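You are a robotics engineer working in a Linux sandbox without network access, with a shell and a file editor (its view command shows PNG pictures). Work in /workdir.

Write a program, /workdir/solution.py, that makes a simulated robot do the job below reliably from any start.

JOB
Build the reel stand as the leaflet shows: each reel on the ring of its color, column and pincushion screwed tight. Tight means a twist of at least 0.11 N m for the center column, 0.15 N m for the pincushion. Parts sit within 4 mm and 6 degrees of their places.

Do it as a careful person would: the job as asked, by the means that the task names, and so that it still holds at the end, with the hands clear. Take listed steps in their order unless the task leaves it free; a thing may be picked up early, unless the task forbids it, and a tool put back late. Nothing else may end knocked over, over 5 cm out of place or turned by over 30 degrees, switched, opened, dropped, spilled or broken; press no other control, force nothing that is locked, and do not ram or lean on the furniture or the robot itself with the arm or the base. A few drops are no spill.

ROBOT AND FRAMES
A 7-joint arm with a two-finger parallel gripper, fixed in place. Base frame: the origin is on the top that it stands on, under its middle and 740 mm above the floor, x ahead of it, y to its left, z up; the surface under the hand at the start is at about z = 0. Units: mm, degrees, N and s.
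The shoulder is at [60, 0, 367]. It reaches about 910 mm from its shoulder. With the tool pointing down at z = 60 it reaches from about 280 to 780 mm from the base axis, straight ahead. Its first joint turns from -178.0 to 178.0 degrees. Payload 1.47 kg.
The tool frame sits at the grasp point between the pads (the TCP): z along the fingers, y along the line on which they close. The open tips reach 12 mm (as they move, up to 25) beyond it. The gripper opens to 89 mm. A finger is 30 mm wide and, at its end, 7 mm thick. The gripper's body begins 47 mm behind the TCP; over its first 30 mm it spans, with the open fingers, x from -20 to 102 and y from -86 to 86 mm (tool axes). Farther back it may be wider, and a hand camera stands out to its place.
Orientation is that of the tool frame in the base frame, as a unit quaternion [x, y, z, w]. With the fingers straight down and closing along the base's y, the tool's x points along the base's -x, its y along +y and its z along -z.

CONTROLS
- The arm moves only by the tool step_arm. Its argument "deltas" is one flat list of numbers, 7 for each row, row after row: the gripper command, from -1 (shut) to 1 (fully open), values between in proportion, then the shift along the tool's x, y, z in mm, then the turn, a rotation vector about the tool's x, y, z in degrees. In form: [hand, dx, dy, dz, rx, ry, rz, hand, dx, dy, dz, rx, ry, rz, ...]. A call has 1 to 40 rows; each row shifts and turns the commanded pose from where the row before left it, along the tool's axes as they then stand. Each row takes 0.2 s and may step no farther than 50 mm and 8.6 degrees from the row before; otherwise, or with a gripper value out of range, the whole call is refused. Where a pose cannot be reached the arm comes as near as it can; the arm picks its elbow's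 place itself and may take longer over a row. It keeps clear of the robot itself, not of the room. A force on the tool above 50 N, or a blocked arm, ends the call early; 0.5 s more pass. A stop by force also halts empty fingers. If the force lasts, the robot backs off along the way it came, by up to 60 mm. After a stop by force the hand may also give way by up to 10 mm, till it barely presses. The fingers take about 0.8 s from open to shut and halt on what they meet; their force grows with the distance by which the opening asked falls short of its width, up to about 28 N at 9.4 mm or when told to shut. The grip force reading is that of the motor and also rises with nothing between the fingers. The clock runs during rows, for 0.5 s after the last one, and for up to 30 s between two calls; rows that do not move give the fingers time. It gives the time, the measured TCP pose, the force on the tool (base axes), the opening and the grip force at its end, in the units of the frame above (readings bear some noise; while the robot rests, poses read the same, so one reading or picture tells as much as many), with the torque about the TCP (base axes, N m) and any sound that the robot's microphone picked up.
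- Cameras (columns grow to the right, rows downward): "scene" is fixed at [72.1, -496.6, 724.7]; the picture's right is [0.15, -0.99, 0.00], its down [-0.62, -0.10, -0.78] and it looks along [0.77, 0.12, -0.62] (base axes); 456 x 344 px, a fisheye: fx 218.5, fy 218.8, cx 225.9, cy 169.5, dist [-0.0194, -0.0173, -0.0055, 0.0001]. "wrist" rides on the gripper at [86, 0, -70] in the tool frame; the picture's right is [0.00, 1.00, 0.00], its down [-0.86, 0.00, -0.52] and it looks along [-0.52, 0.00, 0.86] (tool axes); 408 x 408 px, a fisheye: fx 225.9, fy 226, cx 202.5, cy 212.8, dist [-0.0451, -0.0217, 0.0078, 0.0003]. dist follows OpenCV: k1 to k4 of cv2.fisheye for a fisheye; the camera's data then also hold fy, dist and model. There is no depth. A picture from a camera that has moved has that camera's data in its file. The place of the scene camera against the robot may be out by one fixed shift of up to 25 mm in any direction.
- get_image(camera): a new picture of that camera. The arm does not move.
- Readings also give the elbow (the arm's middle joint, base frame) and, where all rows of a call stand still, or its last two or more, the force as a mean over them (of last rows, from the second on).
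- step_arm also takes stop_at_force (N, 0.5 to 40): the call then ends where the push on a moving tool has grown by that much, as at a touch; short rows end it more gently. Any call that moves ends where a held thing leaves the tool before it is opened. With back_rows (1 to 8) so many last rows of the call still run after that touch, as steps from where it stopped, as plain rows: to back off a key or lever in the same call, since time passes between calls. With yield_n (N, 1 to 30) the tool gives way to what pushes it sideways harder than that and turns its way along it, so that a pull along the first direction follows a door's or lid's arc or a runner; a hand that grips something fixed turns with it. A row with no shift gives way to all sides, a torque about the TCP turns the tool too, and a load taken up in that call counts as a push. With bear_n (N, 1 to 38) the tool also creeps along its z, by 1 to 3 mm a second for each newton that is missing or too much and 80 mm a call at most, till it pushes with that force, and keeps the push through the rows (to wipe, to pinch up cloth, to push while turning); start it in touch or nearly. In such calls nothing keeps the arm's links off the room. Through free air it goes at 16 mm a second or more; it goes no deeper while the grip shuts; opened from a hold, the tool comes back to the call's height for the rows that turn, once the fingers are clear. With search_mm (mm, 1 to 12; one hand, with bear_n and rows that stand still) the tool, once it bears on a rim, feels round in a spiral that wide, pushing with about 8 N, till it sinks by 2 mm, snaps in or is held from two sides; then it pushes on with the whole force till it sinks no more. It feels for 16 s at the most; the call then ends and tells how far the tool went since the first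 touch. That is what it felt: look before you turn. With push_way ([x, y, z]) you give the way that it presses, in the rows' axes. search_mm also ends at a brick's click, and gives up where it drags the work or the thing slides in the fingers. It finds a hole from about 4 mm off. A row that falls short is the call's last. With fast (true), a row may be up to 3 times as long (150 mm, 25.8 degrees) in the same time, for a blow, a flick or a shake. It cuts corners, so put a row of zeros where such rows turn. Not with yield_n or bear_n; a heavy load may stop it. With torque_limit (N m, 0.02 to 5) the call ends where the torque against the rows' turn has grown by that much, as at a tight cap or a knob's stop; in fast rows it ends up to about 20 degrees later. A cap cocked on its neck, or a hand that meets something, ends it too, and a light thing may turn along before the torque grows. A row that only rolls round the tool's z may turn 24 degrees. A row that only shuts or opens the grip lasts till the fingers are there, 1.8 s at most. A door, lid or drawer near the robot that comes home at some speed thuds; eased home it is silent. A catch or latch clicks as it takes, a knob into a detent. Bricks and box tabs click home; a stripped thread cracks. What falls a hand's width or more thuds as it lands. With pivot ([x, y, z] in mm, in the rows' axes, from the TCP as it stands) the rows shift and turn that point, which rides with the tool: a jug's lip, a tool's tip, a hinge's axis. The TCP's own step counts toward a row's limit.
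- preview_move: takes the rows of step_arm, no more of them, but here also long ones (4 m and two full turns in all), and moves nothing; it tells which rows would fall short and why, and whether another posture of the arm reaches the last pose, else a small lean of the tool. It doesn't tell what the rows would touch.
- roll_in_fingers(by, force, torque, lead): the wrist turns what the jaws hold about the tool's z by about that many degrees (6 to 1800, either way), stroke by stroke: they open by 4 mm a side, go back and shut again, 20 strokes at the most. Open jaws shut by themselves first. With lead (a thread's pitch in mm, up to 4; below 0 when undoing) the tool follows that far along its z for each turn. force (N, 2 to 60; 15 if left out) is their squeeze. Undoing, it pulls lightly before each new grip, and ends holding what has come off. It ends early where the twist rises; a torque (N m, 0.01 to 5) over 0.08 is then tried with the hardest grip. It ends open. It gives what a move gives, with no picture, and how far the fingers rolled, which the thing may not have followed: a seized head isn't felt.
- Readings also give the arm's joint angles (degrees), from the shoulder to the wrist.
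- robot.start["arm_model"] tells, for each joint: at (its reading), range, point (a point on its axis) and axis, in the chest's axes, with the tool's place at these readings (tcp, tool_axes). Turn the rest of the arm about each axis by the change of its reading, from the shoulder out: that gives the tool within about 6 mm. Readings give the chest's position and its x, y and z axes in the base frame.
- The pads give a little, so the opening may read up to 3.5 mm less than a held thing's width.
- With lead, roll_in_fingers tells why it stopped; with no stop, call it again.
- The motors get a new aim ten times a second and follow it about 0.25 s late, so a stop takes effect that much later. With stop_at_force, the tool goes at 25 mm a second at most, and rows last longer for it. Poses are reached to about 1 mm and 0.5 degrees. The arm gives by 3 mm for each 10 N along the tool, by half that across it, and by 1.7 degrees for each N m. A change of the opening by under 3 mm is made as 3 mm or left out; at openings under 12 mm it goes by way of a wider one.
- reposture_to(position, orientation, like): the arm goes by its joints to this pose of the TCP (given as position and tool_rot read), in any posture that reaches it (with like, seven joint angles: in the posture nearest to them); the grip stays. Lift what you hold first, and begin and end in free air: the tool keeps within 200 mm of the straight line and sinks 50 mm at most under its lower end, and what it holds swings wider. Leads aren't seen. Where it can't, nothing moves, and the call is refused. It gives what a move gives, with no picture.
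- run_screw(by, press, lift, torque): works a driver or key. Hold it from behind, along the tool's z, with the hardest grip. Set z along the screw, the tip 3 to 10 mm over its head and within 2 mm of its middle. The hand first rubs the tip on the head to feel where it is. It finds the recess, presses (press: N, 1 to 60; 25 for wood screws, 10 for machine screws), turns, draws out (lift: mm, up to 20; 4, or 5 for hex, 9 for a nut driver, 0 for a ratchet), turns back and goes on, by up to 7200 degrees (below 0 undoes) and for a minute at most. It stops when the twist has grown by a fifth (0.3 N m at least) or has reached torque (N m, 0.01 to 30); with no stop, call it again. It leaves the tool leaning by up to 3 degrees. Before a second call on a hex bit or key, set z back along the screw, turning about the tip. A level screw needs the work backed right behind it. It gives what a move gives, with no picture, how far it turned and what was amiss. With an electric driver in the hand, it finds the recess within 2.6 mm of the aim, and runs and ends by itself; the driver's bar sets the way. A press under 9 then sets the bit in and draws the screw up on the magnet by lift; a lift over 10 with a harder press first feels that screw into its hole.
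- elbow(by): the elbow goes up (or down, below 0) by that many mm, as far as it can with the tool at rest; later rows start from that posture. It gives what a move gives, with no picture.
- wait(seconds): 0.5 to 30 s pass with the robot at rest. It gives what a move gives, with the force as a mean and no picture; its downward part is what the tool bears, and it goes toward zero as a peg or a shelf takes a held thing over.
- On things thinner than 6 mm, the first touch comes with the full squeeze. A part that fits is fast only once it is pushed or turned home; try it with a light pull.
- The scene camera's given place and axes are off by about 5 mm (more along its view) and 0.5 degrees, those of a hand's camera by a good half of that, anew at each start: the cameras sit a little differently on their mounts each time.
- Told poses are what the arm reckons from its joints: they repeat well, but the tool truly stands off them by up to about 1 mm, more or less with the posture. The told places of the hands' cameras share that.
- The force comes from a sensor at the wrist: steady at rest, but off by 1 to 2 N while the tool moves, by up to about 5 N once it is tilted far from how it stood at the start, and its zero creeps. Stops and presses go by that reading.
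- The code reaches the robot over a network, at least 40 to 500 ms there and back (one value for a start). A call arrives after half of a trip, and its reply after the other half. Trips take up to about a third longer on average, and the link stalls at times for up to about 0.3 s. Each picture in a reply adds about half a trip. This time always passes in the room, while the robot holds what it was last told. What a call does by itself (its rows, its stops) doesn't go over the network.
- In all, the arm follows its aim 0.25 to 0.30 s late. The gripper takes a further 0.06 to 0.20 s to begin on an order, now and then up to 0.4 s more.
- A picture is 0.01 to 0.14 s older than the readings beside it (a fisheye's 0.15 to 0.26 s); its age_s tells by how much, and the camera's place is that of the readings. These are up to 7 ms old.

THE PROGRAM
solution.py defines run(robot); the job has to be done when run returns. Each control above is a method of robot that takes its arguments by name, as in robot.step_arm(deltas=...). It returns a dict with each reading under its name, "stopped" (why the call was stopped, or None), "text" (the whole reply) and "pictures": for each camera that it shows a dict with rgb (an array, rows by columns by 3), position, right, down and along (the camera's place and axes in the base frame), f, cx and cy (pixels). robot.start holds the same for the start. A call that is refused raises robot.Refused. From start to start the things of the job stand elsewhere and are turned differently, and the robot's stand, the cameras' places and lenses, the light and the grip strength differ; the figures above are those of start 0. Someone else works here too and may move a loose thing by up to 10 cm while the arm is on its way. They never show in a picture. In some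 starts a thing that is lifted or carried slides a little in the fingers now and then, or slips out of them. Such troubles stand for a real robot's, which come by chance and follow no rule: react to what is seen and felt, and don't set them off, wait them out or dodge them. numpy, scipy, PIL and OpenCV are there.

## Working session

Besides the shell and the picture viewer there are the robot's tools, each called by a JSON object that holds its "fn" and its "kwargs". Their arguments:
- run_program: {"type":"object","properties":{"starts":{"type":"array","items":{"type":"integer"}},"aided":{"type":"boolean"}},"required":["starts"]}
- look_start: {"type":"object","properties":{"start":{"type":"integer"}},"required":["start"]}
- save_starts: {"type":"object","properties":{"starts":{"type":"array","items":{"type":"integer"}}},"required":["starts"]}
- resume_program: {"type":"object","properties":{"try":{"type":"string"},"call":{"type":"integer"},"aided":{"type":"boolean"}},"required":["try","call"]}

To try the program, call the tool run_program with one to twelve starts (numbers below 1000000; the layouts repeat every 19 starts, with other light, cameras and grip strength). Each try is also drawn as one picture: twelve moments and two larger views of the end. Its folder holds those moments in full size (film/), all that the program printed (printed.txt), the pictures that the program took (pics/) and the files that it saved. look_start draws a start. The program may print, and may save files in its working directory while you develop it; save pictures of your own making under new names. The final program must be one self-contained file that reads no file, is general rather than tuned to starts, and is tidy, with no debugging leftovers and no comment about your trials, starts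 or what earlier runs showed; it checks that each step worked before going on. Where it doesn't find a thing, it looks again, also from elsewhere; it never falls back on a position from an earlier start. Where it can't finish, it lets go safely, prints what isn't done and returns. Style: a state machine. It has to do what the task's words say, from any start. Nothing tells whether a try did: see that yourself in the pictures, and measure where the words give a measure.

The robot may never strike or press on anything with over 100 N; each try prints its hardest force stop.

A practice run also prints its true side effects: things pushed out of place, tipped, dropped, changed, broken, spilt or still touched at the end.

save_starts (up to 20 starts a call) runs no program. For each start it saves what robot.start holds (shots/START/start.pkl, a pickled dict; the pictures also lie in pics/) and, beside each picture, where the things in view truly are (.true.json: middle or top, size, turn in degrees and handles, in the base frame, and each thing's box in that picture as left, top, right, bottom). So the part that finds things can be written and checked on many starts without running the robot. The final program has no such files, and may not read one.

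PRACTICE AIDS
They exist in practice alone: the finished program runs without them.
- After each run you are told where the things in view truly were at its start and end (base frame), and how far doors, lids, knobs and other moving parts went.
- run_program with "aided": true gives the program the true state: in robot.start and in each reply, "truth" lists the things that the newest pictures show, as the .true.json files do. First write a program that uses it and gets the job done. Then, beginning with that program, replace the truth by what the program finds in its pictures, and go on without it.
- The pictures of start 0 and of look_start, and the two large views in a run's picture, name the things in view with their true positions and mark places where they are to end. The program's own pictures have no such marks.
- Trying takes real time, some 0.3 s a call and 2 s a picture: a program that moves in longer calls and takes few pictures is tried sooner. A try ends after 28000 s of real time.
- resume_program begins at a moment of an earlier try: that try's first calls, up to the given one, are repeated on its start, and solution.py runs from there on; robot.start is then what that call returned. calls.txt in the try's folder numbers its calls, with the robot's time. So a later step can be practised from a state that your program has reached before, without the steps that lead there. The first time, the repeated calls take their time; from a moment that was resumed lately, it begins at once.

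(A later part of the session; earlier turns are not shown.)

```bash
cd /workdir; cat src/h_job.py
```

```text
# ---------------------------------------------------------------- the job

NUDGES = [(0, 0), (0, 0), (1, 0), (-1, 0), (0, 1), (0, -1), (2, 0), (-2, 0),       # where a hole is felt for
          (1.2, 1.2), (-1.2, -1.2), (1.2, -1.2), (-1.2, 1.2)]
AROUND = [(0, -230), (0, 230), (0, 0), (-200, -300), (-200, 300),                  # where a part is looked for,
          (0, 480), (0, -480), (220, 200), (-250, 0)]                              # in the foot's frame
LONG = 50                                   # a part that goes on farther than this runs down a rod
STRAIGHT = 13.5                             # a wrist that is bent less than this is nearly straight
PATIENCE = 10                               # failures in one step before the job is given up


class Job:
    """The state machine. Each state is a method that returns the next one."""

    def __init__(self, robot):
        self.robot, self.arm = robot, Arm(robot)
        self.room, self.steps = Room(self.arm.chain, robot.start["pictures"]["scene"]["position"]), leaflet_steps()
        self.mount = np.zeros(6)            # the wrist camera's shift and turn on its mount
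        self.hue = None                     # the hue of the table top in its pictures
        self.floor = HIGH                   # the height above which the hand travels
        self.views = []                     # the views that the next state builds on
        self.part = self.held = None        # the part in work: on the table, and in the tool frame
        self.sag = UP                       # which way was down, in the tool frame, when it was last seen there
        self.purpose, self.misses = FIT, 0  # what it is picked up for, and how often the fingers did not get it
        self.haunts, self.blanks = [], []   # where the part is still to be sought, and where it was not

    def run(self):
        state = self.find_foot
        while state:
            try:
                state = state()
            except Exception as trouble:    # a refused call or a fit that breaks down is a failure like any other
                state = None if state == self.park else self.note(trouble)
        print(f"Not done: {', '.join(step.name for step in self.steps)}." if self.steps else "The reel stand is built.")

    @property
    def step(self):
        return self.steps[0]

    def note(self, trouble):
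        """Counts a failure and picks the state that deals with it."""
        if not self.steps:
            print(f"The last look at the stand failed: {trouble}.")
            return self.park
        print(f"{self.step.name}: {trouble}")
        self.step.failures += 1
        if self.step.failures < PATIENCE:
            return self.recover
        return self.give_up if self.step.failures < PATIENCE + 4 else self.park

    # -- moving and looking

    def go(self, place, frame, like):
        """Rises, swings over and sinks to a pose, feeling for what may be in the way."""
        arm = self.arm
        self.room.failed.append((place, frame))
        hand, pads = hand_points(arm.width, self.held)
        above = np.clip(self.floor - (place + hand @ frame.T)[:, 2].min(), 0, 50) * UP
        joints = arm.chain.inverse((place + above)[None], frame[None], like[None])[0][0]
        arm.swing(self.room.route(arm.joints, joints, hand, pads, self.floor))
        if not arm.near(place, frame) and arm.feel(place, 7, 5, frame):
            raise Trouble(f"the hand did not get there ({arm.stopped})")
        self.room.failed.pop()

    def snap(self):
        """A view from where the hand is, once it is at rest."""
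        self.arm.rest()
        return View(self.robot.get_image(camera="wrist")["pictures"]["wrist"], self.arm.width, self.mount, self.hue)

    def inspect(self, target, count, distance=170, screened=True):
        """Views of a place from several sides."""
        arm, views = self.arm, []
        if not self.held and arm.hand < 1:
            arm.rise(CRUISE + 50)
            arm.grip(OPEN)
        for _ in range(count):
            earlier = [view.eye for view in views]
            self.go(*self.room.vantage(target, distance, self.floor, earlier, arm.joints, self.held, arm.width))
            views.append(self.snap().cut_out(self.room.screens) if screened else self.snap())
        return views

    def refit_stand(self, views, others=()):
        """Brings the stand's pose up to date; false if it is no longer there."""
        others, stand = [*others, *self.room.loose], self.room.stand
        stand = fit(stand, views, [2, 2, 0.01, 0.003, 0.003, 2], others, (4, 2, 2))
        if match(stand, views, others)[0] < (0.42 if len(views) > 1 else 0.3):
            return False
        self.room.stand = stand
        return True

    def leaning(self, rod, views, others):
        """A rod in its hole in the foot, leaning as the views show it."""
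        foot = self.room.stand.foot
        holes = [foot.place + foot.frame @ at + 10 * UP for at in RINGS.values()]
        hole = min(holes, key=lambda hole: length(hole - rod.place))
        leans = [Body(ROD, hole, turn(lean)) for lean in combos(*[np.arange(-6, 7, 1.5)] * 2, [0]) if length(lean) < 7]
        rod = max(leans, key=lambda body: match(body, views, others)[0] - 0.01 * body.tilt)
        return fit(rod, views, [0.3, 0.3, 0.05, 0.5, 0.5, 0.01], others, (2, 2))

    def refit_rods(self, views):
        """Brings the lean of the rods in the foot up to date."""
        parts = self.room.stand.parts
        self.room.stand = Stand([self.leaning(part, views, [other for other in parts if other is not part])
                                 if part.shape is ROD else part for part in parts])

    def refind_stand(self):
        """Finds the stand again after it was moved."""
        stand = self.room.stand
        views = self.inspect(stand.middle, 3, 300)
        span = combos(np.arange(-12, 13, 3), np.arange(-12, 13, 3), [0])
        tried = [stand] + [stand.moved(foot.middle - stand.middle, turn_between(stand.foot.frame, foot.frame))
                           for _, foot in find(FOOT, views, stand.middle, 200, wanted=2)]
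        tried = [s.moved(span[match(s, views, (), span).argmax()]) for s in tried]
        self.room.stand = max((fit(s, views, SLIDING) for s in tried), key=lambda s: match(s, views)[0])
        if not self.refit_stand(views):
            raise Trouble("the stand is not to be seen")

    def spot(self, shape, views, centre, reach, wanted=1):
        """The best matches of a shape between the things that are known."""
        return find(shape, views, centre, reach, self.room.bodies() + self.room.screens, wanted)

    def look_around(self, body, views):
        """Notes a part as loose if the views show it near the place where it was missed."""
        for score, found in self.spot(body.shape, views, body.middle, 130)[:1]:
            if score > 0.8 * body.shape.sure:
                self.room.loose.append(found)

    def refit_loose(self, views, centre):
        """Brings the poses of the loose parts near a centre up to date, and forgets those that are gone."""
        room = self.room
        for body in [b for b in room.loose if length(b.middle - centre) < 170 and shown_twice(views, b.middle)]:
            room.loose.remove(body)
            others, near = room.bodies(), best_views(views, body.middle, 3)
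            settled = settle(body, near, others)
            if match(settled, near, others)[0] > 0.65 * body.shape.sure:
                room.loose.append(settled)
            else:
                self.look_around(body, views)

    def in_hand(self):
        """The held part where it now is."""
        return self.held.carried(self.arm.place, self.arm.frame)

    def refit_held(self, view):
        """Finds how the part sits in the fingers, and returns it where it now is."""
        arm = self.arm
        if arm.width < self.step.width - 4:
            raise Trouble("it slipped out of the fingers")
        part = seat_in_fingers(self.in_hand(), view, arm.place, arm.frame, self.room.stand.parts, arm.frame @ self.sag)
        self.held, self.sag = part.within(arm.place, arm.frame), -UP @ arm.frame
        return part

    def hold_at(self, goal, shift=0):
        """The hand's pose that puts the held part at a goal."""
        frame = goal.frame @ self.held.frame.T
        return goal.place + shift - frame @ self.held.place, frame

    def let_go(self):
        """Opens the fingers and draws them back."""
        arm = self.arm
        self.held = None
        arm.grip(max(self.step.width + 9, arm.width))
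        arm.follow([(arm.place - 50 * arm.frame[:, 2], arm.aim[1])], 12)

    # -- states: getting to know the table

    def find_foot(self):
        """Looks down from a fan of high poses till the foot and the leaflet are found."""
        arm, room = self.arm, self.room
        around = bearing(arm.place - SHOULDER)
        yaws = [yaw for yaw in around % 30 + np.arange(-150, 121, 30) if abs(yaw) < 125]
        room.stand, room.leaflet, room.walls, self.floor = None, None, [], HIGH
        self.hue = table_hue([self.robot.start["pictures"]["wrist"]["rgb"], *(view.rgb for view in self.views)])
        arm.rise(HIGH - 40)
        self.views = [self.snap()]
        if abs(arm.joints[0] - around) > 20:
            arm.swing(arm.chain.raised(np.linspace(arm.joints, [around, -10, 0, 130, 0, 58, 0], 5)[1:], HIGH - 20))
        while yaws:
            yaw = min(yaws, key=lambda a: abs(a - around) + 0.2 * abs(a))
            yaws.remove(yaw)
            legs = int(abs(yaw - arm.joints[0]) / 32) + 1
            arm.swing([lookout(a) for a in np.linspace(arm.joints[0], yaw, legs + 1)[1:]])
            self.views.append(self.snap())
            if len(self.views) > 2 and not room.stand:
                for score, foot in find(FOOT, self.views, SHOULDER, 760)[:1]:
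                    if score > FOOT.sure and shown_twice(self.views, foot.top):
                        room.stand, around = Stand([foot]), bearing(foot.place + 170 * foot.frame[:, 0] - SHOULDER)
                        across = foot.frame[:, 1]
                        yaws = [a for a in yaws if abs((SHOULDER + 400 * heading(a) - foot.place) @ across) < 570]
            if len(self.views) > 3 and room.stand:
                leaflet = find_leaflet(self.views, room.stand.middle * [1, 1, 0])
                enough = 0.6 if any(abs(a - around) < 60 for a in yaws) else 0.4
                if edge_match(leaflet, self.views)[0] > enough and shown_twice(self.views, leaflet.front):
                    room.leaflet = leaflet
                    room.fence()
                    break
        if not room.leaflet:
            raise Trouble(f"the {'leaflet' if room.stand else 'foot'} is not to be seen")
        self.floor = CRUISE
        return self.measure_foot

    def measure_foot(self):
        """Close views of the foot give its pose, the camera's seat on its mount and the leaflet's edge."""
        room, foot = self.room, self.room.stand.foot
        near = self.inspect(foot.top, 4, screened=False)
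        if match(settle(foot, near), near)[0] < 0.6:
            raise Trouble("the foot is not where it was")
        foot = settle(foot, near)
        wide = [view for view in self.views if match(settle(foot, [view]), [view])[0] > 0.7]
        self.mount, foot, error = calibrate(foot, near + wide, self.mount)
        if error > 0.45:
            raise Trouble("the views of the foot do not agree")
        room.stand, self.views = Stand([foot]), near + self.views
        for view in self.views:
            view.remount(self.mount)
        self.views += self.inspect(room.leaflet.front, 1, 260, screened=False)
        room.leaflet = room.leaflet.fitted(self.views)
        room.fence()
        return self.survey

    def survey(self):
        """Finds the parts on both sides of the foot, and the bare places on the table."""
        room, foot = self.room, self.room.stand.foot
        views = [view.cut_out(room.screens) for view in self.views]
        for side in (-230, 230):
            views += self.inspect(foot.place + side * foot.frame[:, 1], 3, 300)
        room.loose = []
        for shape in (CUSHION, PLATE, *REELS.values(), ROD, COLUMN, THIMBLE):
            wanted = 3 if shape is ROD else 1
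            found = self.spot(shape, views, foot.place, 500, wanted)
            for k, (score, body) in enumerate(found):
                close_second = shape is THIMBLE and score > found[0][0] - 0.1
                if score > 0.65 * shape.sure and (k < wanted or close_second):
                    room.loose.append(body)
        rods = np.array([body.place for body in room.loose if body.shape is ROD and body.tilt < 10]).reshape(-1, 3)
        if len(rods) > 1:
            row = max((a - b for a in rods for b in rods), key=length)
            half = [min(length(row), 100) / 2 + 28, 14, 16]
            room.rack = Box(rods.mean(0) * [1, 1, 0] + 16 * UP, half, turn(bearing(row) * UP))
        room.ground = Ground(views, foot.place)
        return self.begin_step

    # -- states: fetching a part

    def begin_step(self):
        """Starts the search for the part of the next step afresh."""
        if not self.steps:
            return self.review
        foot = self.room.stand.foot
        self.haunts, self.blanks = [foot.place + foot.frame @ [x, y, 0] for x, y in AROUND], []
        return self.locate

    def locate(self):
        """Looks closely at the place where the part is thought to be."""
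        room, shape = self.room, self.step.shape
        guesses = [body for body in room.loose if body.shape is shape]
        if not guesses:
            return self.seek
        distances = [length(body.middle - room.stand.middle) for body in guesses]
        guess = guesses[np.argmin([far + 9 * body.tilt * (far > 100) for body, far in zip(guesses, distances)])]
        views = self.views = self.inspect(guess.middle, 3)
        room.loose.remove(guess)
        self.refit_loose(views, guess.middle)
        if length(guess.middle - room.stand.middle) < 190 and not self.refit_stand(views):
            self.refind_stand()
        for score, self.part in self.spot(shape, views, guess.middle, 130)[:1]:
            moved = length(self.part.middle - guess.middle)
            if score > shape.sure * (0.9 - 0.03 * self.step.failures - 0.25 * ramp(moved, 8, 4)):
                room.loose.append(self.part)
                return self.pick if moved < 45 else self.locate
        self.blanks.append(guess.middle)
        if len(self.blanks) == 1:
            self.haunts.insert(0, guess.middle * [1, 1, 0])
        return self.locate

    def seek(self):
        """Searches the next piece of the table for the part."""
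        room, shape = self.room, self.step.shape
        if not self.haunts:
            raise Trouble("it is not to be seen")
        centre = self.haunts.pop(0)
        try:
            views = self.inspect(centre, 3, 260)
        except Trouble:
            return self.seek
        for score, body in self.spot(shape, views, centre, 300, 2):
< truncated lines 287-335 >
...ir shut tips on its top."""
        arm, self.misses = self.arm, 0
        if self.part.shape is ROD and self.part.tilt < 10:
            raise Trouble("the hand cannot get at it")
        place, frame, joints, shift = self.room.tug(self.part, arm.joints)
        arm.grip(0)
        self.go(place + 25 * UP, frame, joints)
        if arm.feel(place - 6 * UP, 2.5, 1.5) and arm.place[2] < place[2] + 6:
            arm.follow([(arm.place + shift, frame)], 2.0, bear_n=4, push_way=(-UP @ frame).tolist())
        arm.rise(arm.place[2] + 40, 10)
        return self.locate

    def set_down(self):
        """Puts the part on a free spot, from where it can be taken better."""
        arm, room, step = self.arm, self.room, self.step
        self.refit_held(self.snap())
        for purpose, frame in ((self.purpose, arm.frame), (SHIFT, tool_frame(0, 0))):
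            goals = room.goals(purpose, step, self.held, arm.place, frame)
            cost, goal, place, frame, joints = room.placings(self.held, step.width, goals, arm.joints)
            if cost < np.inf:
                break
        else:
            raise Trouble("there is no room to put it down")
        self.go(place + 35 * UP, frame, joints)
        self.refit_held(self.snap())
        place, frame = self.hold_at(goal)
        arm.move(place + 25 * UP, frame)
        if not arm.feel(place - 25 * UP, 2.5, 1.5) or arm.place[2] > place[2] + 12 + 3 * step.failures:
            room.ground.spots = room.ground.spots[length(room.ground.spots - goal.middle * [1, 1, 0]) > 70]
            raise Trouble("the spot is no bare table")
        part = self.in_hand()
        room.loose.append(part.moved(-part.lowest * UP))
        arm.move(arm.place + 0.5 * UP)
        self.let_go()
        return self.locate

    # -- states: putting a part on

    def gauge(self, goal):
        """A rod that has slid along its length looks much the same, so its end is felt for beside its hole."""
        arm = self.arm
        place, _ = self.hold_at(goal, 10 * unit((goal.place - self.room.stand.foot.place) * [1, 1, 0]))
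        arm.move(place + (arm.place[2] - place[2]) * UP)
        if arm.feel(place, 3, 2):
            rod = self.in_hand()
            self.held = rod.moved((DECK - rod.place[2]) * rod.axis).within(arm.place, arm.frame)
        arm.rise(arm.place[2] + 15)

    def line_up(self, seat, height, nudge):
        """Brings the held part over its seat (given on the foot) by sight. Returns the seat and the way from it
        to where the part enters."""
        arm, room = self.arm, self.room
        for _ in range(3):
            view = self.snap()
            part = self.refit_held(view)
            if not self.refit_stand([view], [part]):
                self.refind_stand()
                raise Trouble("the stand has moved")
            goal, mouth = seat.carried(room.stand.foot.place, room.stand.foot.frame), np.zeros(3)
            for rod in room.stand.parts:
                if rod.shape is ROD and seat.shape in REELS.values() and length((rod.place - goal.place)[:2]) < 10:
                    mouth = (rod.top - goal.place) * [1, 1, 0]
            place, frame = self.hold_at(goal, mouth + nudge + (height - goal.place[2]) * UP)
            done = length((place - arm.place)[:2]) < 1.5 and abs(place[2] - arm.place[2]) < 3
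            if arm.feel(place, 4, 4, frame):
                raise Trouble("it touched too early")
            if done:
                break
        return goal, mouth + nudge

    def lower(self, goal, mouth):
        """Lowers the held part from over its mouth toward its goal. Where it sticks halfway, it is shifted
        a little, or turned if it has more holes than one."""
        arm, step = self.arm, self.step
        depth, spins = step.entry - step.rest, (2.5, -2.5, 5, -5, 0, 0, 3.5, -3.5, 7, -7)
        legs = [mouth + (depth - 12) * UP, 0.7 * mouth + 20 * UP] if depth > LONG else []
        end, frame = self.hold_at(goal, (0 if legs else mouth) - 3 * UP)
        if not any(arm.feel(self.hold_at(goal, leg)[0], 3, 3) for leg in legs):
            arm.feel(end, 3, 2)
        for k, spin in enumerate(spins):
            above = self.in_hand().place[2] - step.rest
            if not 4 < above < depth - 14:
                break
            turned = goal.moved(0, spin * UP * bool(step.shape.fold))
            way = heading(137 * k)
            place, twisted = self.hold_at(turned, 2.5 * way if legs else mouth + 0.2 * min(k, 4) * way)
            arm.move(arm.place + 2 * UP)
            arm.move(place + (above + 2) * UP, twisted)
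            if not arm.feel(place + (above - 6) * UP, 3, 2):
                arm.feel(end, 3, 2, frame)

    def insert(self):
        """Lowers the part onto its seat; where it lands on a rim, tries again close by."""
        arm, room, step = self.arm, self.room, self.step
        depth, highest, taken = step.entry - step.rest, -np.inf, self.held.axis
        for attempt, nudge in enumerate(NUDGES):
            if attempt and depth > LONG:
                views = self.inspect(room.stand.foot.place + 85 * UP, 2)
                self.refit_stand(views)
                self.refit_rods(views)
            gauging = step.shape is ROD and (attempt + bool(step.failures)) % 2
            if not attempt or depth > LONG or gauging:
                cost, goal, place, frame, joints = room.placings(self.held, step.width, room.seats(step), arm.joints)
                if cost == np.inf:
                    raise Trouble("the hand has no room at the stand")
                seat = goal.within(room.stand.foot.place, room.stand.foot.frame)
                self.go(place + (depth + 40) * UP, frame, joints)
                if gauging:
                    self.gauge(goal)
            across = unit(frame[:, 1] * [1, 1, 0])
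            offset = step.play * (nudge[0] * np.cross(UP, across) + nudge[1] * across)
            goal, mouth = self.line_up(seat, step.entry + 12, offset)
            off_axis = angle(self.held.axis, -UP) > 4 or abs(self.held.place[0]) > 3
            if angle(self.held.axis, taken) > 15 or step.lead and off_axis:
                raise Trouble("it sits askew in the fingers")
            self.lower(goal, mouth)
            touched = arm.stopped
            above = self.refit_held(self.snap()).place[2] - step.rest
            if above < min(4, depth / 2) or above < min(7, highest - 0.8 * depth):
                arm.move(arm.place + 0.5 * UP)
                if step.lead:
                    return self.screw
                self.let_go()
                return self.check
            highest = max(highest, above)
            arm.feel(arm.place + (depth + 12 - above) * UP, 8, 4)
            if not touched:
                raise Trouble("the hand does not get down there")
        raise Trouble("it does not go on")

    def centre_on_screw(self, back=0, height=None):
        """Opens the fingers and sets the hand on the axis of the stand, rolled back by some degrees."""
        arm = self.arm
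        height = height or arm.place[2]
        arm.grip(self.step.width + 9)
        frame = tipped(-arm.frame[:, 2]).T @ arm.frame @ turn(-back * UP)
        arm.follow([(self.room.stand.foot.place + height * UP, frame)])

    def screw(self):
        """Runs the part down its thread, a few strokes at a time, till the twist rises."""
        arm, step = self.arm, self.step
        self.held, turns = None, (step.rest - step.home) / step.lead + 2
        if abs(arm.joints[5]) < STRAIGHT:
            return self.screw_by_strokes
        for by in [120] + [360] * int(turns + 0.5):
            arm.read(self.robot.roll_in_fingers(by=by, force=20, torque=0.13, lead=step.lead))
            if length((arm.place - self.room.stand.middle)[:2]) > 6:
                raise Trouble("the hand has drawn the stand aside")
            stopped = arm.stopped
            self.centre_on_screw()
            if stopped and by > 120:
                break
        return self.tighten

    def screw_by_strokes(self):
        """With the wrist nearly straight the hand does not keep its place while it rolls,
        so it is set on the axis anew for each quarter turn."""
        arm, step = self.arm, self.step
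        height = arm.place[2]
        for stroke in range(int(4 * (step.rest - step.home) / step.lead) + 10):
            self.centre_on_screw(90 * (arm.joints[6] > 0), height)
            arm.grip(step.width - 4)
            goal = self.room.stand.foot.place + (height - step.lead / 4) * UP
            if not arm.follow([(goal, arm.aim[1] @ turn(90 * UP))], torque_limit=0.13) and stroke:
                break
        return self.tighten

    def tighten(self):
        """Twists with the hardest grip till the part comes to a firm stop, and reads the twist at the wrist."""
        arm, step = self.arm, self.step
        for _ in range(3):
            self.centre_on_screw(back=70 * (arm.joints[6] > 100))
            slack, twists = arm.twist, []
            arm.grip(0)
            if abs(arm.width - step.width) > 4:
                raise Trouble("the fingers missed it")
            for _ in range(32):
                arm.follow([(arm.aim[0], arm.aim[1] @ turn(0.8 * UP))])
                twists.append(slack - arm.twist)
                if arm.stopped or twists[-1] > step.firm:
                    break
            step.twist = max(twists)
            if step.twist > min(step.firm, 2.4 * step.tight):
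                break
        self.let_go()
        return self.check

    def seated(self, seat, views):
        """The part of this step, fitted to the views near its seat."""
        step, others = self.step, self.room.stand.parts
        if step.shape is ROD:
            return self.leaning(seat, views, others)
        rises = np.outer(np.arange(0, step.rest - step.home + 1), UP)
        spin = max(range(-15, 16) if step.shape.fold else [0], key=lambda s: match(seat.moved(0, s * UP), views)[0])
        part = seat.moved(rises[match(seat, views, others, rises).argmax()], spin * UP)
        for _ in range(2):
            part = fit(part, views, [1, 1, 0.7, 0.5, 0.5, 0.1], others)
        return part

    def check(self):
        """Looks whether the part of this step sits at its place."""
        room, step = self.room, self.step
        views = self.inspect(room.home(step).middle, 2)
        if not self.refit_stand(views, [room.home(step)]):
            self.refind_stand()
            return self.check
        seat = room.home(step)
        part = self.seated(seat, views)
        off, spin = part.place - seat.place, turn_between(seat.frame, part.frame)[2] * bool(step.shape.fold)
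        if match(part, views, room.stand.parts)[0] < step.seen or length(off[:2]) > 3.8 or part.tilt > 8:
            print(f"{step.name}: not at its place")
            self.look_around(seat, views)
            step.failures += 1
            return self.begin_step if step.failures < PATIENCE else self.give_up
        if abs(spin) > 2.5 + step.failures // 3 or step.lead and (off[2] > 3 or step.twist < 1.15 * step.tight):
            self.part = part
            return self.take_up
        print(f"{step.name}: in place, {length(off):.1f} mm and {part.tilt:.1f} degrees off"
              + f", tightened with {step.twist:.2f} N m" * bool(step.lead))
        room.stand = Stand(room.stand.parts + [part if step.shape is ROD else seat])
        if PLATE not in [body.shape for body in room.stand.parts]:
            self.refit_rods(views)
        room.loose = [body for body in room.loose if body.shape is not step.shape or step.shape is ROD]
        room.failed = []
        self.steps.pop(0)
        return self.begin_step

    def take_up(self):
        """Goes back to a part that is on the stand, but not yet tight or not square with the foot."""
        arm, room, step, part = self.arm, self.room, self.step, self.part
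        step.failures += 1
        if step.failures >= PATIENCE:
            return self.give_up
        held, seat = Body(step.shape, step.grips[0] * UP, turn([180, 0, 0])), room.home(step)
        seats = [seat.moved((part.place[2] - step.home) * UP, spin * UP) for spin in range(0, 360, 20)]
        cost, _, place, frame, joints = room.placings(held, step.width, seats, arm.joints)
        if cost == np.inf:
            raise Trouble("the hand has no room at the stand")
        arm.grip(step.width + 15)
        self.go(place + 70 * UP, frame, joints)
        if arm.feel(place, 4, 4):
            raise Trouble("the fingers met something above it")
        if step.lead:
            return self.screw
        arm.grip(0)
        arm.follow([(arm.aim[0], turn(turn_between(part.frame, seat.frame)[2] * UP) @ arm.aim[1])], swing=1.5)
        self.let_go()
        return self.check

    # -- states: trouble and the end

    def recover(self):
        """Gets clear after a failure and goes on from what is found."""
        arm, room, step = self.arm, self.room, self.step
        if not room.ground:
            return self.find_foot
        arm.rest(2)
        if self.held and arm.width > step.width - 4:
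            room.failed.append((arm.place, arm.frame))
            arm.rise(min(arm.place[2] + 30, 200), 10)
            if self.purpose == FIT and (step.failures % 2 or step.shape is ROD):
                return self.insert
            self.purpose = STAND_UP if step.failures % 4 < 3 else SHIFT
            return self.set_down
        self.begin_step()
        if self.held:
            self.haunts.insert(0, arm.place * [1, 1, 0])
            step.pickups = 0
        dropped, self.held = self.held, None
        if arm.place[2] < CRUISE + 60:
            self.let_go()
        if length((arm.place - room.stand.middle)[:2]) < 110 and (dropped or step.lead or step.shape is PLATE):
            step.failures -= 1
            return self.check
        return self.locate

    def review(self):
        """A last look at the whole stand."""
        stand = self.room.stand
        views = self.inspect(stand.middle + 50 * UP, 4, 200)
        self.refit_stand(views)
        for part in self.room.stand.parts[1:]:
            others = self.room.bodies(part)
            if part.shape not in (ROD, COLUMN) and match(part, views, others)[0] < 0.5 * part.shape.sure:
                print(f"The {part.shape.name} no longer shows at its place.")
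        return self.park

    def give_up(self):
        """Puts down what is held: on a free spot or, failing that, on what lies below."""
        arm, step = self.arm, self.step
        if self.held and arm.width > step.width - 4:
            self.purpose = SHIFT if step.failures % 2 else STAND_UP
            if step.failures < PATIENCE + 3:
                self.set_down()
            elif arm.feel(arm.place * [1, 1, 0], 3, 4):
                self.let_go()
        return self.park

    def park(self):
        """Takes the hand up and clear of the things."""
        self.arm.rise(HIGH - 40)
        return None


def run(robot):
    Job(robot).run()
```

```bash
cd /workdir; cat src/g_room.py
```

```text
# ---------------------------------------------------------------- keeping clear

class Box:
    """A block, given by its middle, half of its sides, and its axes."""

    def __init__(self, middle, half, frame=np.eye(3)):
        self.middle, self.half, self.frame = np.array(middle, float), np.array(half, float), frame
        self.reach = length(self.half)

    def gap(self, points):
        over = abs((points - self.middle) @ self.frame) - self.half
        return length(np.maximum(over, 0)) + np.minimum(over.max(-1), 0)

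    def hides(self, points, eye):
        start, rays = (eye - self.middle) @ self.frame, (points - eye) @ self.frame + 1e-9
        low, high = (-self.half - start) / rays, (self.half - start) / rays
        return np.maximum(np.minimum(low, high).max(-1), 0) < np.minimum(np.maximum(low, high).min(-1), 1)


PLINTH = Box([-1, 41, 84], [140, 173, 17])      # the slab that is part of the arm's base
MAST = Box([-100, 165, 500], [40, 40, 410])     # the pole on that slab


def lookout(yaw):
    """A posture that looks out over the table, with the arm drawn in as far as the mast lets it."""
    return np.array([yaw, -29, 0, 148, 0, 41, 0]) + ramp(abs(yaw + 56), 38, 50) * np.array([0, -16, 0, 12, 0, 2, 0])


class Leaflet(Box):
    """The leaning sheet, given by the middle of its front edge and the heading in which it leans."""

    def __init__(self, front, yaw):
        leaning = turn(yaw * UP) @ turn([0, 28.4, 0])
        super().__init__(front + leaning @ [8, 0, 152], [8, 211, 152], leaning)
        self.front, self.yaw = front, yaw

    def moved(self, shift, spin):
        return Leaflet(self.middle + shift + turn(spin) @ (self.front - self.middle), self.yaw + spin[2])

    def hides(self, points, eye):
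        """With a margin, so that no strip of paper is left when it is cut out of a picture."""
        return Box(self.middle, self.half + 5, self.frame).hides(points, eye)

    def fitted(self, views):
        leaflet = self
        for _ in range(2):
            leaflet = fit(leaflet, views, [8, 8, 0.01, 0.003, 0.003, 2], reaches=(9, 6, 3, 2))
        return leaflet

    def outline(self, view, others=()):
        signs = [[-1, -1, -1], [-1, 1, -1], [-1, 1, 1], [-1, -1, 1], [-1, -1, -1]]
        corners = self.middle + (self.half * signs) @ self.frame.T
        points = np.linspace(corners[:-1], corners[1:], 32)[1:-1].reshape(-1, 3)
        keep = view.shows(points)
        return points[keep], np.tile(unit(np.diff(corners, axis=0)), (30, 1))[keep]


def find_leaflet(views, centre):
    """The leaning sheet of the leaflet's size that best fits the paper in the views."""
    plan = floor_plan(centre, 760, 8)
    paper = np.dstack([1.5 * agreement(views, PAPER, plan + h * UP) - agreement(views, TABLE, plan + h * UP)
                       for h in range(0, 241, 40)])
    middle, found = len(plan) // 2, []
    for yaw in np.arange(0, 360, 1.5):
        turned = cv2.warpAffine(paper, cv2.getRotationMatrix2D((middle, middle), -yaw, 1), paper.shape[:2])
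        strip, end = cv2.blur(turned, (51, 1)), cv2.blur(turned, (5, 1))
        sheet = np.mean([np.roll(strip[..., k], -max(3 * k, 2), 0) for k in (0, *range(7))], 0)
        front = np.mean([np.roll(strip[..., 0], k, 0) for k in (1, 3)], 0)
        sides = np.mean([np.roll(end[..., k], (-3 * k, side), (0, 1)) for k in range(4) for side in (-29, 29)], 0)
        score = sheet - 2 * np.maximum(0.3 - sheet, 0) - 0.2 * front - 0.24 * sides
        i, j = np.unravel_index(score.argmax(), score.shape)
        edge = plan[middle, middle] + turn(yaw * UP) @ [8 * (i - middle), 8 * (j - middle), 0]
        found.append((score[i, j], edge, yaw))
    return Leaflet(*max(found, key=lambda f: f[0])[1:]).fitted(views)


class Ground:
    """Where the table is bare, as the views around a centre show it."""

    def __init__(self, views, centre):
        plan = floor_plan(centre, 600, 10)
        self.corner = plan[0, 0]
        self.bare = (blur(agreement(views, TABLE, plan), 0.7) > 0.55).astype(np.float32)
        self.spots = plan[::2, ::2][cv2.erode(self.bare, np.ones((9, 9)), borderValue=0)[::2, ::2] > 0]

    def height(self, points):
        """The height that the ground may have under these points."""
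        return 12 * (1 - sample(self.bare, (points - self.corner)[..., 1::-1] / 10))


def clearance(points, things, pads=0.0):
    """For each set of padded points, its least distance from the things, up to 30."""
    gaps = np.full(points.shape[:-1], 200.0)
    for thing in things:
        near = ((points - thing.middle) ** 2).sum(-1) < (thing.reach + 60) ** 2
        gaps[near] = np.minimum(gaps[near], thing.gap(points[near]))
    return np.minimum((gaps - pads).min(-1), 30)


def hand_points(opening, held=None):
    """Points on the hand and on what it holds, in the tool frame, and a padding for each."""
    parts = [block_points(block, 6 if k in (0, 1, 4, 5) else 15) for k, block in enumerate(hand_blocks(opening))]
    pads = [np.full(len(part), 0.0 if k in (0, 1, 4, 5) else 5.0) for k, part in enumerate(parts)]
    if held:
        parts.append(held.place + held.shape.rims[:, 0] @ held.frame.T)
        pads.append(np.zeros(len(parts[-1])))
    return np.vstack(parts), np.hstack(pads)


def between_pads(held):
    """A body (tool frame) as the closing fingers leave it: centred between the pads and flat against them."""
    flat = held.axis * [1, 0, 1]
    return held.moved(-held.middle * [0, 1, 0], unit(np.cross(held.axis, flat)) * angle(held.axis, flat))


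def posed(points, places, frames):
    """Points of the tool frame in the base frame, for each pose of the hand."""
    return places[:, None] + points @ frames.swapaxes(1, 2)


def over_poses(measure, points, places, frames):
    """A measure of such points for each of many poses, taken in batches that need little memory."""
    batches = np.array_split(np.arange(len(places)), len(places) // 100 + 1)
    return np.hstack([measure(posed(points, places[batch], frames[batch])) for batch in batches])


def clutter(views, points):
    """For each set of points, how much the views doubt that the table is bare under the lowest ones."""
    low, doubt = points[..., 2] < 8, np.zeros(points.shape[:-1])
    doubt[low] = ramp(agreement(views, TABLE, points[low] * [1, 1, 0] + 4 * UP), 0.5, 0.2)
    return doubt.max(-1)


def tip_heights(places, frames, opening):
    """The height of the lowest corner of the finger tips, for each pose of the hand."""
    tips = np.vstack([block_points(block, 30) for block in hand_blocks(opening)[[0, 4]]])
    return posed(tips, places, frames)[..., 2].min(1)


FIT, STAND_UP, SHIFT = range(3)             # what a part is picked up for
OVERTURNED = 110                            # a part tilted more than this is laid on its side first


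class Grasp:
    """A pose of the hand at a body. Lean is the angle between the two, held the body in the tool frame."""

    def __init__(self, cost, lean, place, frame, joints, opening, body):
        self.cost, self.lean, self.place, self.frame = cost, lean, place, frame
        self.joints, self.opening, self.held = joints, opening, body.within(place, frame)


class Room:
    """What is known to stand on the table, and which poses of the arm suit it."""

    def __init__(self, chain, scene_camera):
        self.chain, self.camera = chain, Box(scene_camera, [30, 30, 30])
        self.stand = self.leaflet = self.rack = self.ground = None
        self.loose, self.walls = [], []
        self.failed = []                    # poses of the hand that did not work out

    @property
    def screens(self):
        """The fixed things that are cut out of the pictures."""
        return [PLINTH] + [self.leaflet] * bool(self.leaflet)

    def fence(self):
        """Shuts the work place off: behind the leaflet, under the shelf over it, and far to both sides of the foot."""
        frame, foot = turn(self.leaflet.yaw * UP), self.stand.foot.place
        self.walls = [self.camera, Box(self.leaflet.front + frame @ [400, 0, 400], [200, 900, 400], frame),
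                      Box(foot + frame @ [280, 0, 700], [200, 900, 100], frame),
                      *(Box(foot + frame @ [0, side * 810, 400], [900, 200, 400], frame) for side in (-1, 1))]

    def bodies(self, skip=None):
        """The parts, on the stand or loose."""
        return [body for body in (self.stand.parts if self.stand else []) + self.loose if body is not skip]

    def things(self, skip=None):
        """All that the arm has to keep clear of."""
        return [MAST] + self.screens + self.walls + [self.rack] * bool(self.rack) + self.bodies(skip)

    def arm_clearance(self, joints):
        """How far forearm and wrist keep from the table and the things on it, and the whole arm from the mast."""
        points = self.chain.forward(joints)[0]
        flange = points[:, 7] + 190 * unit(points[:, 6] - points[:, 7])
        links = np.concatenate([np.linspace(points[:, 3], points[:, 5], 7, axis=1),
                                np.linspace(points[:, 5], flange, 3, axis=1)], 1)
        whole = np.concatenate([np.linspace(points[:, 1], points[:, 2], 6, axis=1), links], 1)
        things = [thing for thing in self.things() if thing not in (PLINTH, MAST)]
        return np.min([clearance(links, things, 58.0), links[..., 2].min(1) - 70,
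                       length((whole - MAST.middle)[..., :2]).min(1) - 72], 0)

    def hand_clearance(self, places, frames, opening, skip=None):
        """The distance of the hand from the things, and of all but its finger tips from the ground."""
        hand, pads = hand_points(opening)

        def gaps(points):
            above = (points[..., 2] - self.ground.height(points))[:, pads > 0].min(1)
            return np.minimum(clearance(points, self.things(skip), pads), above - 3)

        return over_poses(gaps, hand, places, frames)

    def postures(self, places, frames, now):
        """Joint angles for these poses and how awkward each is; without end where it is out of reach."""
        joints, reached = self.chain.inverse(places, frames)
        cost = abs(joints - now).max(1) / 200 + (joints[:, 6] / 140) ** 8 + (joints[:, 4] / 70) ** 2
        for shift in (0, -60 * frames[:, :, 2], np.maximum(190 - places[:, 2:], 0) * UP):
            raised, reaches = self.chain.inverse(places + shift, frames, joints)
            reached &= reaches & (raised[:, 3] > 28) & (raised[:, 1] < 90)
            cost += (ramp(raised[:, 3], 166, 178) + ramp(raised[:, 3], 60, 30)) / 2 + abs(raised[:, 2]) / 60
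            cost += ramp(raised[:, 3], FOLDED - 3.5, FOLDED - 0.5) + ramp(raised[:, 0], 100, 108) * (raised[:, 1] > 0)
        for place, frame in self.failed:
            alike = ramp(length(turn_between(frame, frames)), 30, 10)
            cost += alike * np.interp(length(places - place), [10, 25, 70, 80], [8, 4, 4, 0])
        return joints, np.where(reached & (self.arm_clearance(joints) > 8), cost, np.inf)

    def vantage(self, target, distance, floor, earlier, now, held=None, opening=OPEN):
        """A pose from which the camera sees the target, from another side than the earlier eyes did."""
        yaws, leans, more = combos(np.arange(0, 360, 20), (-35, -20, -8, 5, 20, 35), (0, 70)).T
        frames, (hand, pads) = tool_frame(yaws, leans), hand_points(opening, held)
        ways = frames @ SIGHT
        places = target - (distance + more)[:, None] * ways - frames @ CAMERA
        back = np.maximum(0, floor + 8 - posed(hand, places, frames)[..., 2].min(1)) / -ways[:, 2]
        places = places - back[:, None] * ways
        eyes = places + frames @ CAMERA
        joints, cost = self.postures(places, frames, now)
        repeats = sum(5 * ramp(angle(ways, target - eye), 45, 0) for eye in earlier)
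        cost += abs(leans) / 30 + (more + back) / 60 + repeats
        probes = target + np.array([[0, 0, 0], [12, 0, 0], [-12, 0, 0], [0, 12, 0], [0, -12, 0]])[:, None] + 0 * eyes
        for thing in self.things():
            if thing.gap(target) > 8:
                cost += sum(thing.hides(probe, eyes) for probe in probes) * (1.5 if thing in self.screens else 0.5)
        for k in np.argsort(cost)[:np.isfinite(cost).sum()]:
            if clearance(places[k] + hand @ frames[k].T, self.things(), pads) > 20:
                return places[k], frames[k], joints[k]
        raise Trouble("no place to look from")

    def route(self, start, goal, hand, pads, floor):
        """Postures for the arm to swing through from start to goal. The way is raised till it is clear; if that
        does not help, the arm is drawn in before it swings round."""
        direct = np.linspace(start, goal, int((abs(goal - start) / [45, 45, 45, 45, 90, 50, 150]).max()) + 2)
        drawn_in = np.tile([0.0, -27, 0, 160, 0, 47, 0], (len(direct), 1))
        drawn_in[:, [0, 6]] = np.clip(direct[:, [0, 6]] + direct[:, [2, 4]], -160, 160)
        low, high = np.sort(self.chain.forward(direct)[0][[0, -1], 7, 2])
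        for way, ceiling in ((direct, max(high, HIGH) + 60), (np.vstack([start, drawn_in, goal]), 520)):
            for height in np.arange(low, ceiling, 20):
                postures = np.vstack([start, self.chain.raised(way, height), goal])
                if self.is_clear(postures, hand, pads, floor):
                    return postures[1:][abs(np.diff(postures, axis=0)).max(1) > 0.3]
        raise Trouble("no clear way for the arm")

    def is_clear(self, postures, hand, pads, floor):
        """Whether the arm and its hand keep off all things while they swing through these postures.
        But for the first and the last leg, the hand also stays above the floor."""
        path = np.linspace(postures[:-1], postures[1:], 12, axis=1).reshape(-1, 7)
        links, _, frames = self.chain.forward(path)
        swept = posed(hand, links[:, 7], frames)
        if swept[12:-12, :, 2].min() < floor:
            return False
        for gaps in (self.arm_clearance(path), clearance(swept, self.walls, pads) + 20):
            if gaps.min() < min(gaps[0] - 4, gaps[-1] - 4, 5):
                return False
        gaps = clearance(swept, [thing for thing in self.things() if thing not in self.walls], pads)
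        first, last = np.minimum([gaps[0] - 3, gaps[-1] - 3], 14)
        return gaps[:12].min() > first and gaps[-12:].min() > last and gaps[12:-12].min() > max(min(first, last), 8)

    def grasps(self, body, step, views, now):
        """Ways to take a body, the best first."""
        flips = [body.axis] + [-body.axis] * (body.shape is ROD or body.shape in REELS.values())
        ways = []
        for axis in flips:
            frame = turn(bearing(axis) * UP) @ turn([0, angle(axis, UP), 0])
            widest = 150 if body.tilt > OVERTURNED and len(flips) == 1 else 90
            leans = sorted(range(-widest, widest + 1, 15), key=abs)
            yaws, leans, heights = combos(np.arange(0, 360, 10), leans, step.grips).T
            frames = frame @ tool_frame(yaws, leans)
            places = body.middle + np.outer(heights - body.shape.height / 2, axis)
            ways += [(p, f, lean, axis, step.grips.index(h)) for p, f, lean, h in zip(places, frames, leans, heights)
                     if f[2, 2] < -0.3 and abs(f[2, 1]) < (0.75 if abs(axis[2]) > 0.5 else 0.55)]
        places, frames, leans, axes, ranks = (np.array(column) for column in zip(*ways))
        ground = body.lowest + (7 if body.shape is PLATE else 0.7 if body.shape is ROD else 2)
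        rises = UP - frames[:, :, 1] * frames[:, 2:, 1]
        places += np.maximum(0, ground - tip_heights(places, frames, step.width + 6))[:, None] * rises / rises[:, 2:]
        line = body.place + np.outer(np.arange(0, 61.0 if body.shape is COLUMN else body.shape.height), body.axis)
        local = (line - places[:, None]) @ frames
        cover = ((abs(local[..., 0]) < 15) & (abs(local[..., 2] - tip_reach(step.width) + 18) < 18)).sum(1)
        joints, cost = self.postures(places, frames, now)
        cost += (abs(leans) / 25 + angle(frames[:, :, 2], -UP) / 45 + 0.2 * ranks + 2 * ramp(cover, 22, 4)
                 + 3 * abs(frames[:, 2, 1]))
        cost += 0.06 * length((places - body.middle)[:, :2]) * (abs(body.axis[2]) < 0.5)
        keep, found = np.flatnonzero(np.isfinite(cost) & (cover >= 4)), []
        poses = places[keep], frames[keep]
        doubt = over_poses(partial(clutter, views), hand_points(step.width + 15)[0], *poses)
        cost[keep] += (8 if body.shape is ROD else 1) * doubt
        for opening in (min(step.width + 15, OPEN), step.width + 8):
            hand, pads = hand_points(opening)
            gaps = self.hand_clearance(*poses, opening, body)
            good = (gaps > 0) & (over_poses(partial(clearance, things=[body], pads=pads / 2), hand, *poses) > 1)
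            for k, gap in zip(keep[good], gaps[good]):
                held = Body(body.shape, body.middle - body.shape.height / 2 * axes[k],
                            body.frame if body.shape.fold else tipped(axes[k]))
                total = cost[k] + 2.5 * ramp(gap, 12, 1) + (opening < step.width + 9)
                found.append(Grasp(total, leans[k], places[k], frames[k], joints[k], opening, held))
        return sorted(found, key=lambda grasp: grasp.cost)

    def way_out(self, grasp, body):
        """The shift that frees a grasped body from under an overhang, so that it can be lifted; or None."""
        hand, pads = hand_points(grasp.opening, grasp.held)
        points, rises = grasp.place + hand @ grasp.frame.T, np.outer(np.arange(10, 100, 15), UP)[:, None]
        if clearance(points + rises, [PLINTH], pads).min() > 4:
            return np.zeros(3)
        slides, ways = combos((12, 20, 30, 45), bearing(-grasp.frame[:, 2]) + np.array([-30, 0, 30])).T
        shifts = slides[:, None] * (heading(ways) + 0.3 * UP)
        gaps = [clearance(points + shift + rises, self.things(body), pads).min() for shift in shifts]
        return shifts[np.argmax(gaps)] if max(gaps) > 2 else None

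    def placings(self, held, width, goals, now, skip=None):
        """The best of the goals (bodies) for a held part: its cost, the goal, and the hand's pose and joints there."""
        frames = np.array([goal.frame @ held.frame.T for goal in goals])
        places = np.array([goal.place for goal in goals]) - frames @ held.place
        falls = np.maximum(0, -tip_heights(places, frames, width))
        places += np.outer(falls, UP)
        joints, cost = self.postures(places, frames, now)
        gaps = self.hand_clearance(places, frames, width + 9, skip)
        cost = np.where(gaps > 0, cost + 2.5 * ramp(gaps, 12, 0) + falls / 2, np.inf)
        cost += [(goal.tilt > 60) * angle(goal.axis, (SHOULDER - goal.place) * [1, 1, 0]) / 40 for goal in goals]
        sights = np.linspace(places + frames @ CAMERA, places + frames @ held.place, 30, axis=1)[:, 10:27]
        screens = [body for body in self.bodies(skip) if body.gap(goals[0].middle) > 6 and body.shape is not FOOT]
        cost += sum(1.2 * ramp(clearance(sights + rise * UP, screens), 12, 0) for rise in (0, 30))
        k = cost.argmin()
        return cost[k], goals[k].moved(falls[k] * UP), places[k], frames[k], joints[k]

    def home(self, step):
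        """The part of a step at its final place on the stand."""
        return Body(step.shape, step.spot + step.home * UP).carried(self.stand.foot.place, self.stand.foot.frame)

    def seats(self, step):
        """The part of a step where it is let go on the stand, turned in all the ways that fit."""
        spins = range(0, 360, 120 if step.shape.fold else 10)
        return [self.home(step).moved((step.rest - step.home) * UP, spin * UP) for spin in spins]

    def berths(self, body, near, skip=None):
        """A body, tilted as it is, on the best free spots of the table between the arm's base and the wall."""
        spots, found, inward = self.ground.spots, [], heading(self.leaflet.yaw)
        room = np.min([thing.gap(spots + 25 * UP) for thing in self.things(skip)], 0)
        cost = length(spots - near) / 400 + 3 * ramp(room, 110, 30)
        cost += 1.5 * ramp((spots - self.leaflet.front) @ inward, -60, 20)
        cost += abs(length(spots - SHOULDER * [1, 1, 0]) - (560 if body.tilt > 60 else 440)) / 80
        cost += 20 * ramp((spots - SHOULDER) @ inward, -20, -40)
        for _ in range(4):
            spot = spots[cost.argmin()]
            cost += 3 * (length(spots - spot) < 70)
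            found += [body.moved((spot - body.middle) * [1, 1, 0] - body.lowest * UP, spin * UP)
                      for spin in np.arange(0, 360, 20) + bearing(SHOULDER - spot) - bearing(body.axis)]
        return found

    def goals(self, purpose, step, held, place, frame, skip=None):
        """Where a held part may go: on the stand, upright on the table, or elsewhere on the table as it lies."""
        if purpose == FIT:
            return self.seats(step)
        part = Body(held.shape, place) if purpose == STAND_UP else held.carried(place, frame)
        if part.tilt > OVERTURNED:
            leaned = [held.carried(place, tool_frame(0, lean)) for lean in range(-70, 71, 2)]
            part = min(leaned, key=lambda body: abs(body.tilt - 86))
        return self.berths(part, place, skip)

    def plan(self, body, step, views, now):
        """The best grasp of a body, what it is taken for, and the shift that frees it; or None."""
        upright = Body(step.shape, step.grips[0] * UP, turn([180, 0, 0]))
        again = 1.5 + 3 * step.pickups + min(self.placings(upright, step.width, self.seats(step), now, body)[0], 5)
        purposes = [(FIT, 0, step.lean), (STAND_UP, again, 50 if body.shape is not ROD else -1),
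                    (SHIFT, again + 2 + 4 * step.pickups, 180)]
        options = [(grasp.cost + extra, purpose, grasp) for grasp in self.grasps(body, step, views, now)
                   for purpose, extra, lean in purposes if abs(grasp.lean) <= lean]
        best, tried = (np.inf,), set()
        for cost, purpose, grasp in sorted(options, key=lambda option: option[0]):
            kind = (purpose, grasp.lean, round(grasp.held.place[2] / 3))
            if cost < best[0] and kind not in tried and (shift := self.way_out(grasp, body)) is not None:
                tried.add(kind)
                goals = self.goals(purpose, step, grasp.held, grasp.place, grasp.frame, body)
                cost += self.placings(grasp.held, step.width, goals, now, body)[0]
                best = min(best, (cost, grasp, purpose, shift), key=lambda plan: plan[0])
        return best[1:] if best[0] < np.inf else None

    def presses(self, body, now):
        """Poses of the shut hand with its tips on top of a body, their joints, and how awkward each is."""
        lying, crests = body.tilt > 60, []
        for along in (0, -0.3, 0.3) if lying else (0,):
            plumb = body.middle + along * body.shape.height * body.axis + np.outer(np.arange(0, body.reach, 0.5), UP)
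            crests.append(plumb[body.gap(plumb) < 0.5][-1])
        which, yaws, leans, sides = combos(range(len(crests)), np.arange(0, 360, 20),
                                           (0, -20, 20, -40, 40, -60, 60), (0, -4, 4)).T
        frames, touch = tool_frame(yaws, leans), np.c_[-15 * np.sign(leans), sides, tip_reach(0) + 0 * sides]
        places = np.array(crests)[which.astype(int)] - (frames @ touch[..., None])[..., 0]
        joints, cost = self.postures(places, frames, now)
        gaps = self.hand_clearance(places, frames, 0, body)
        cost += abs(leans) / 15 + abs(sides) / 4 + (which > 0) + 2 * ramp(gaps, 8, 0)
        keep = (gaps > 0) & np.isfinite(cost)
        return places[keep], frames[keep], joints[keep], cost[keep]

    def tug(self, body, now):
        """The press and the shift that best drag a body into the open.
        A body that lies rolls by half of a sideways shift."""
        places, frames, joints, cost = self.presses(body, now)
        spans, ways = combos((26, 40, 60), np.arange(0, 360, 20) + bearing(body.axis)).T
        shifts = spans[:, None] * heading(ways)
        rolls = (shifts - np.outer(shifts @ body.axis, body.axis)) * (body.tilt > 60)
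        rims = body.place + body.shape.rims[::7, 0] @ body.frame.T + (shifts - rolls / 2)[:, None]
        room = np.min([thing.gap(rims) for thing in self.things(body)], 0).clip(max=30)
        room += 50 * ramp(length((rims - SHOULDER)[..., :2]), 100, 240)
        room -= self.ground.height(rims) * 4 / body.shape.radius
        cost = cost[:, None] + abs(frames[:, :, 1] @ rolls.T) / 10 + spans / 30 - (room.mean(1) + room.min(1)) / 3
        cost += 100 * (length(rolls) > 27)
        for k, j in zip(*np.unravel_index(cost.argsort(axis=None)[:300], cost.shape)):
            way = places[k] + np.outer((0.3, 0.6, 1), shifts[j])
            if self.hand_clearance(way, frames[[k] * 3], 0, body).min() > 0:
                return places[k], frames[k], joints[k], shifts[j]
        raise Trouble("the hand cannot get at it")
```

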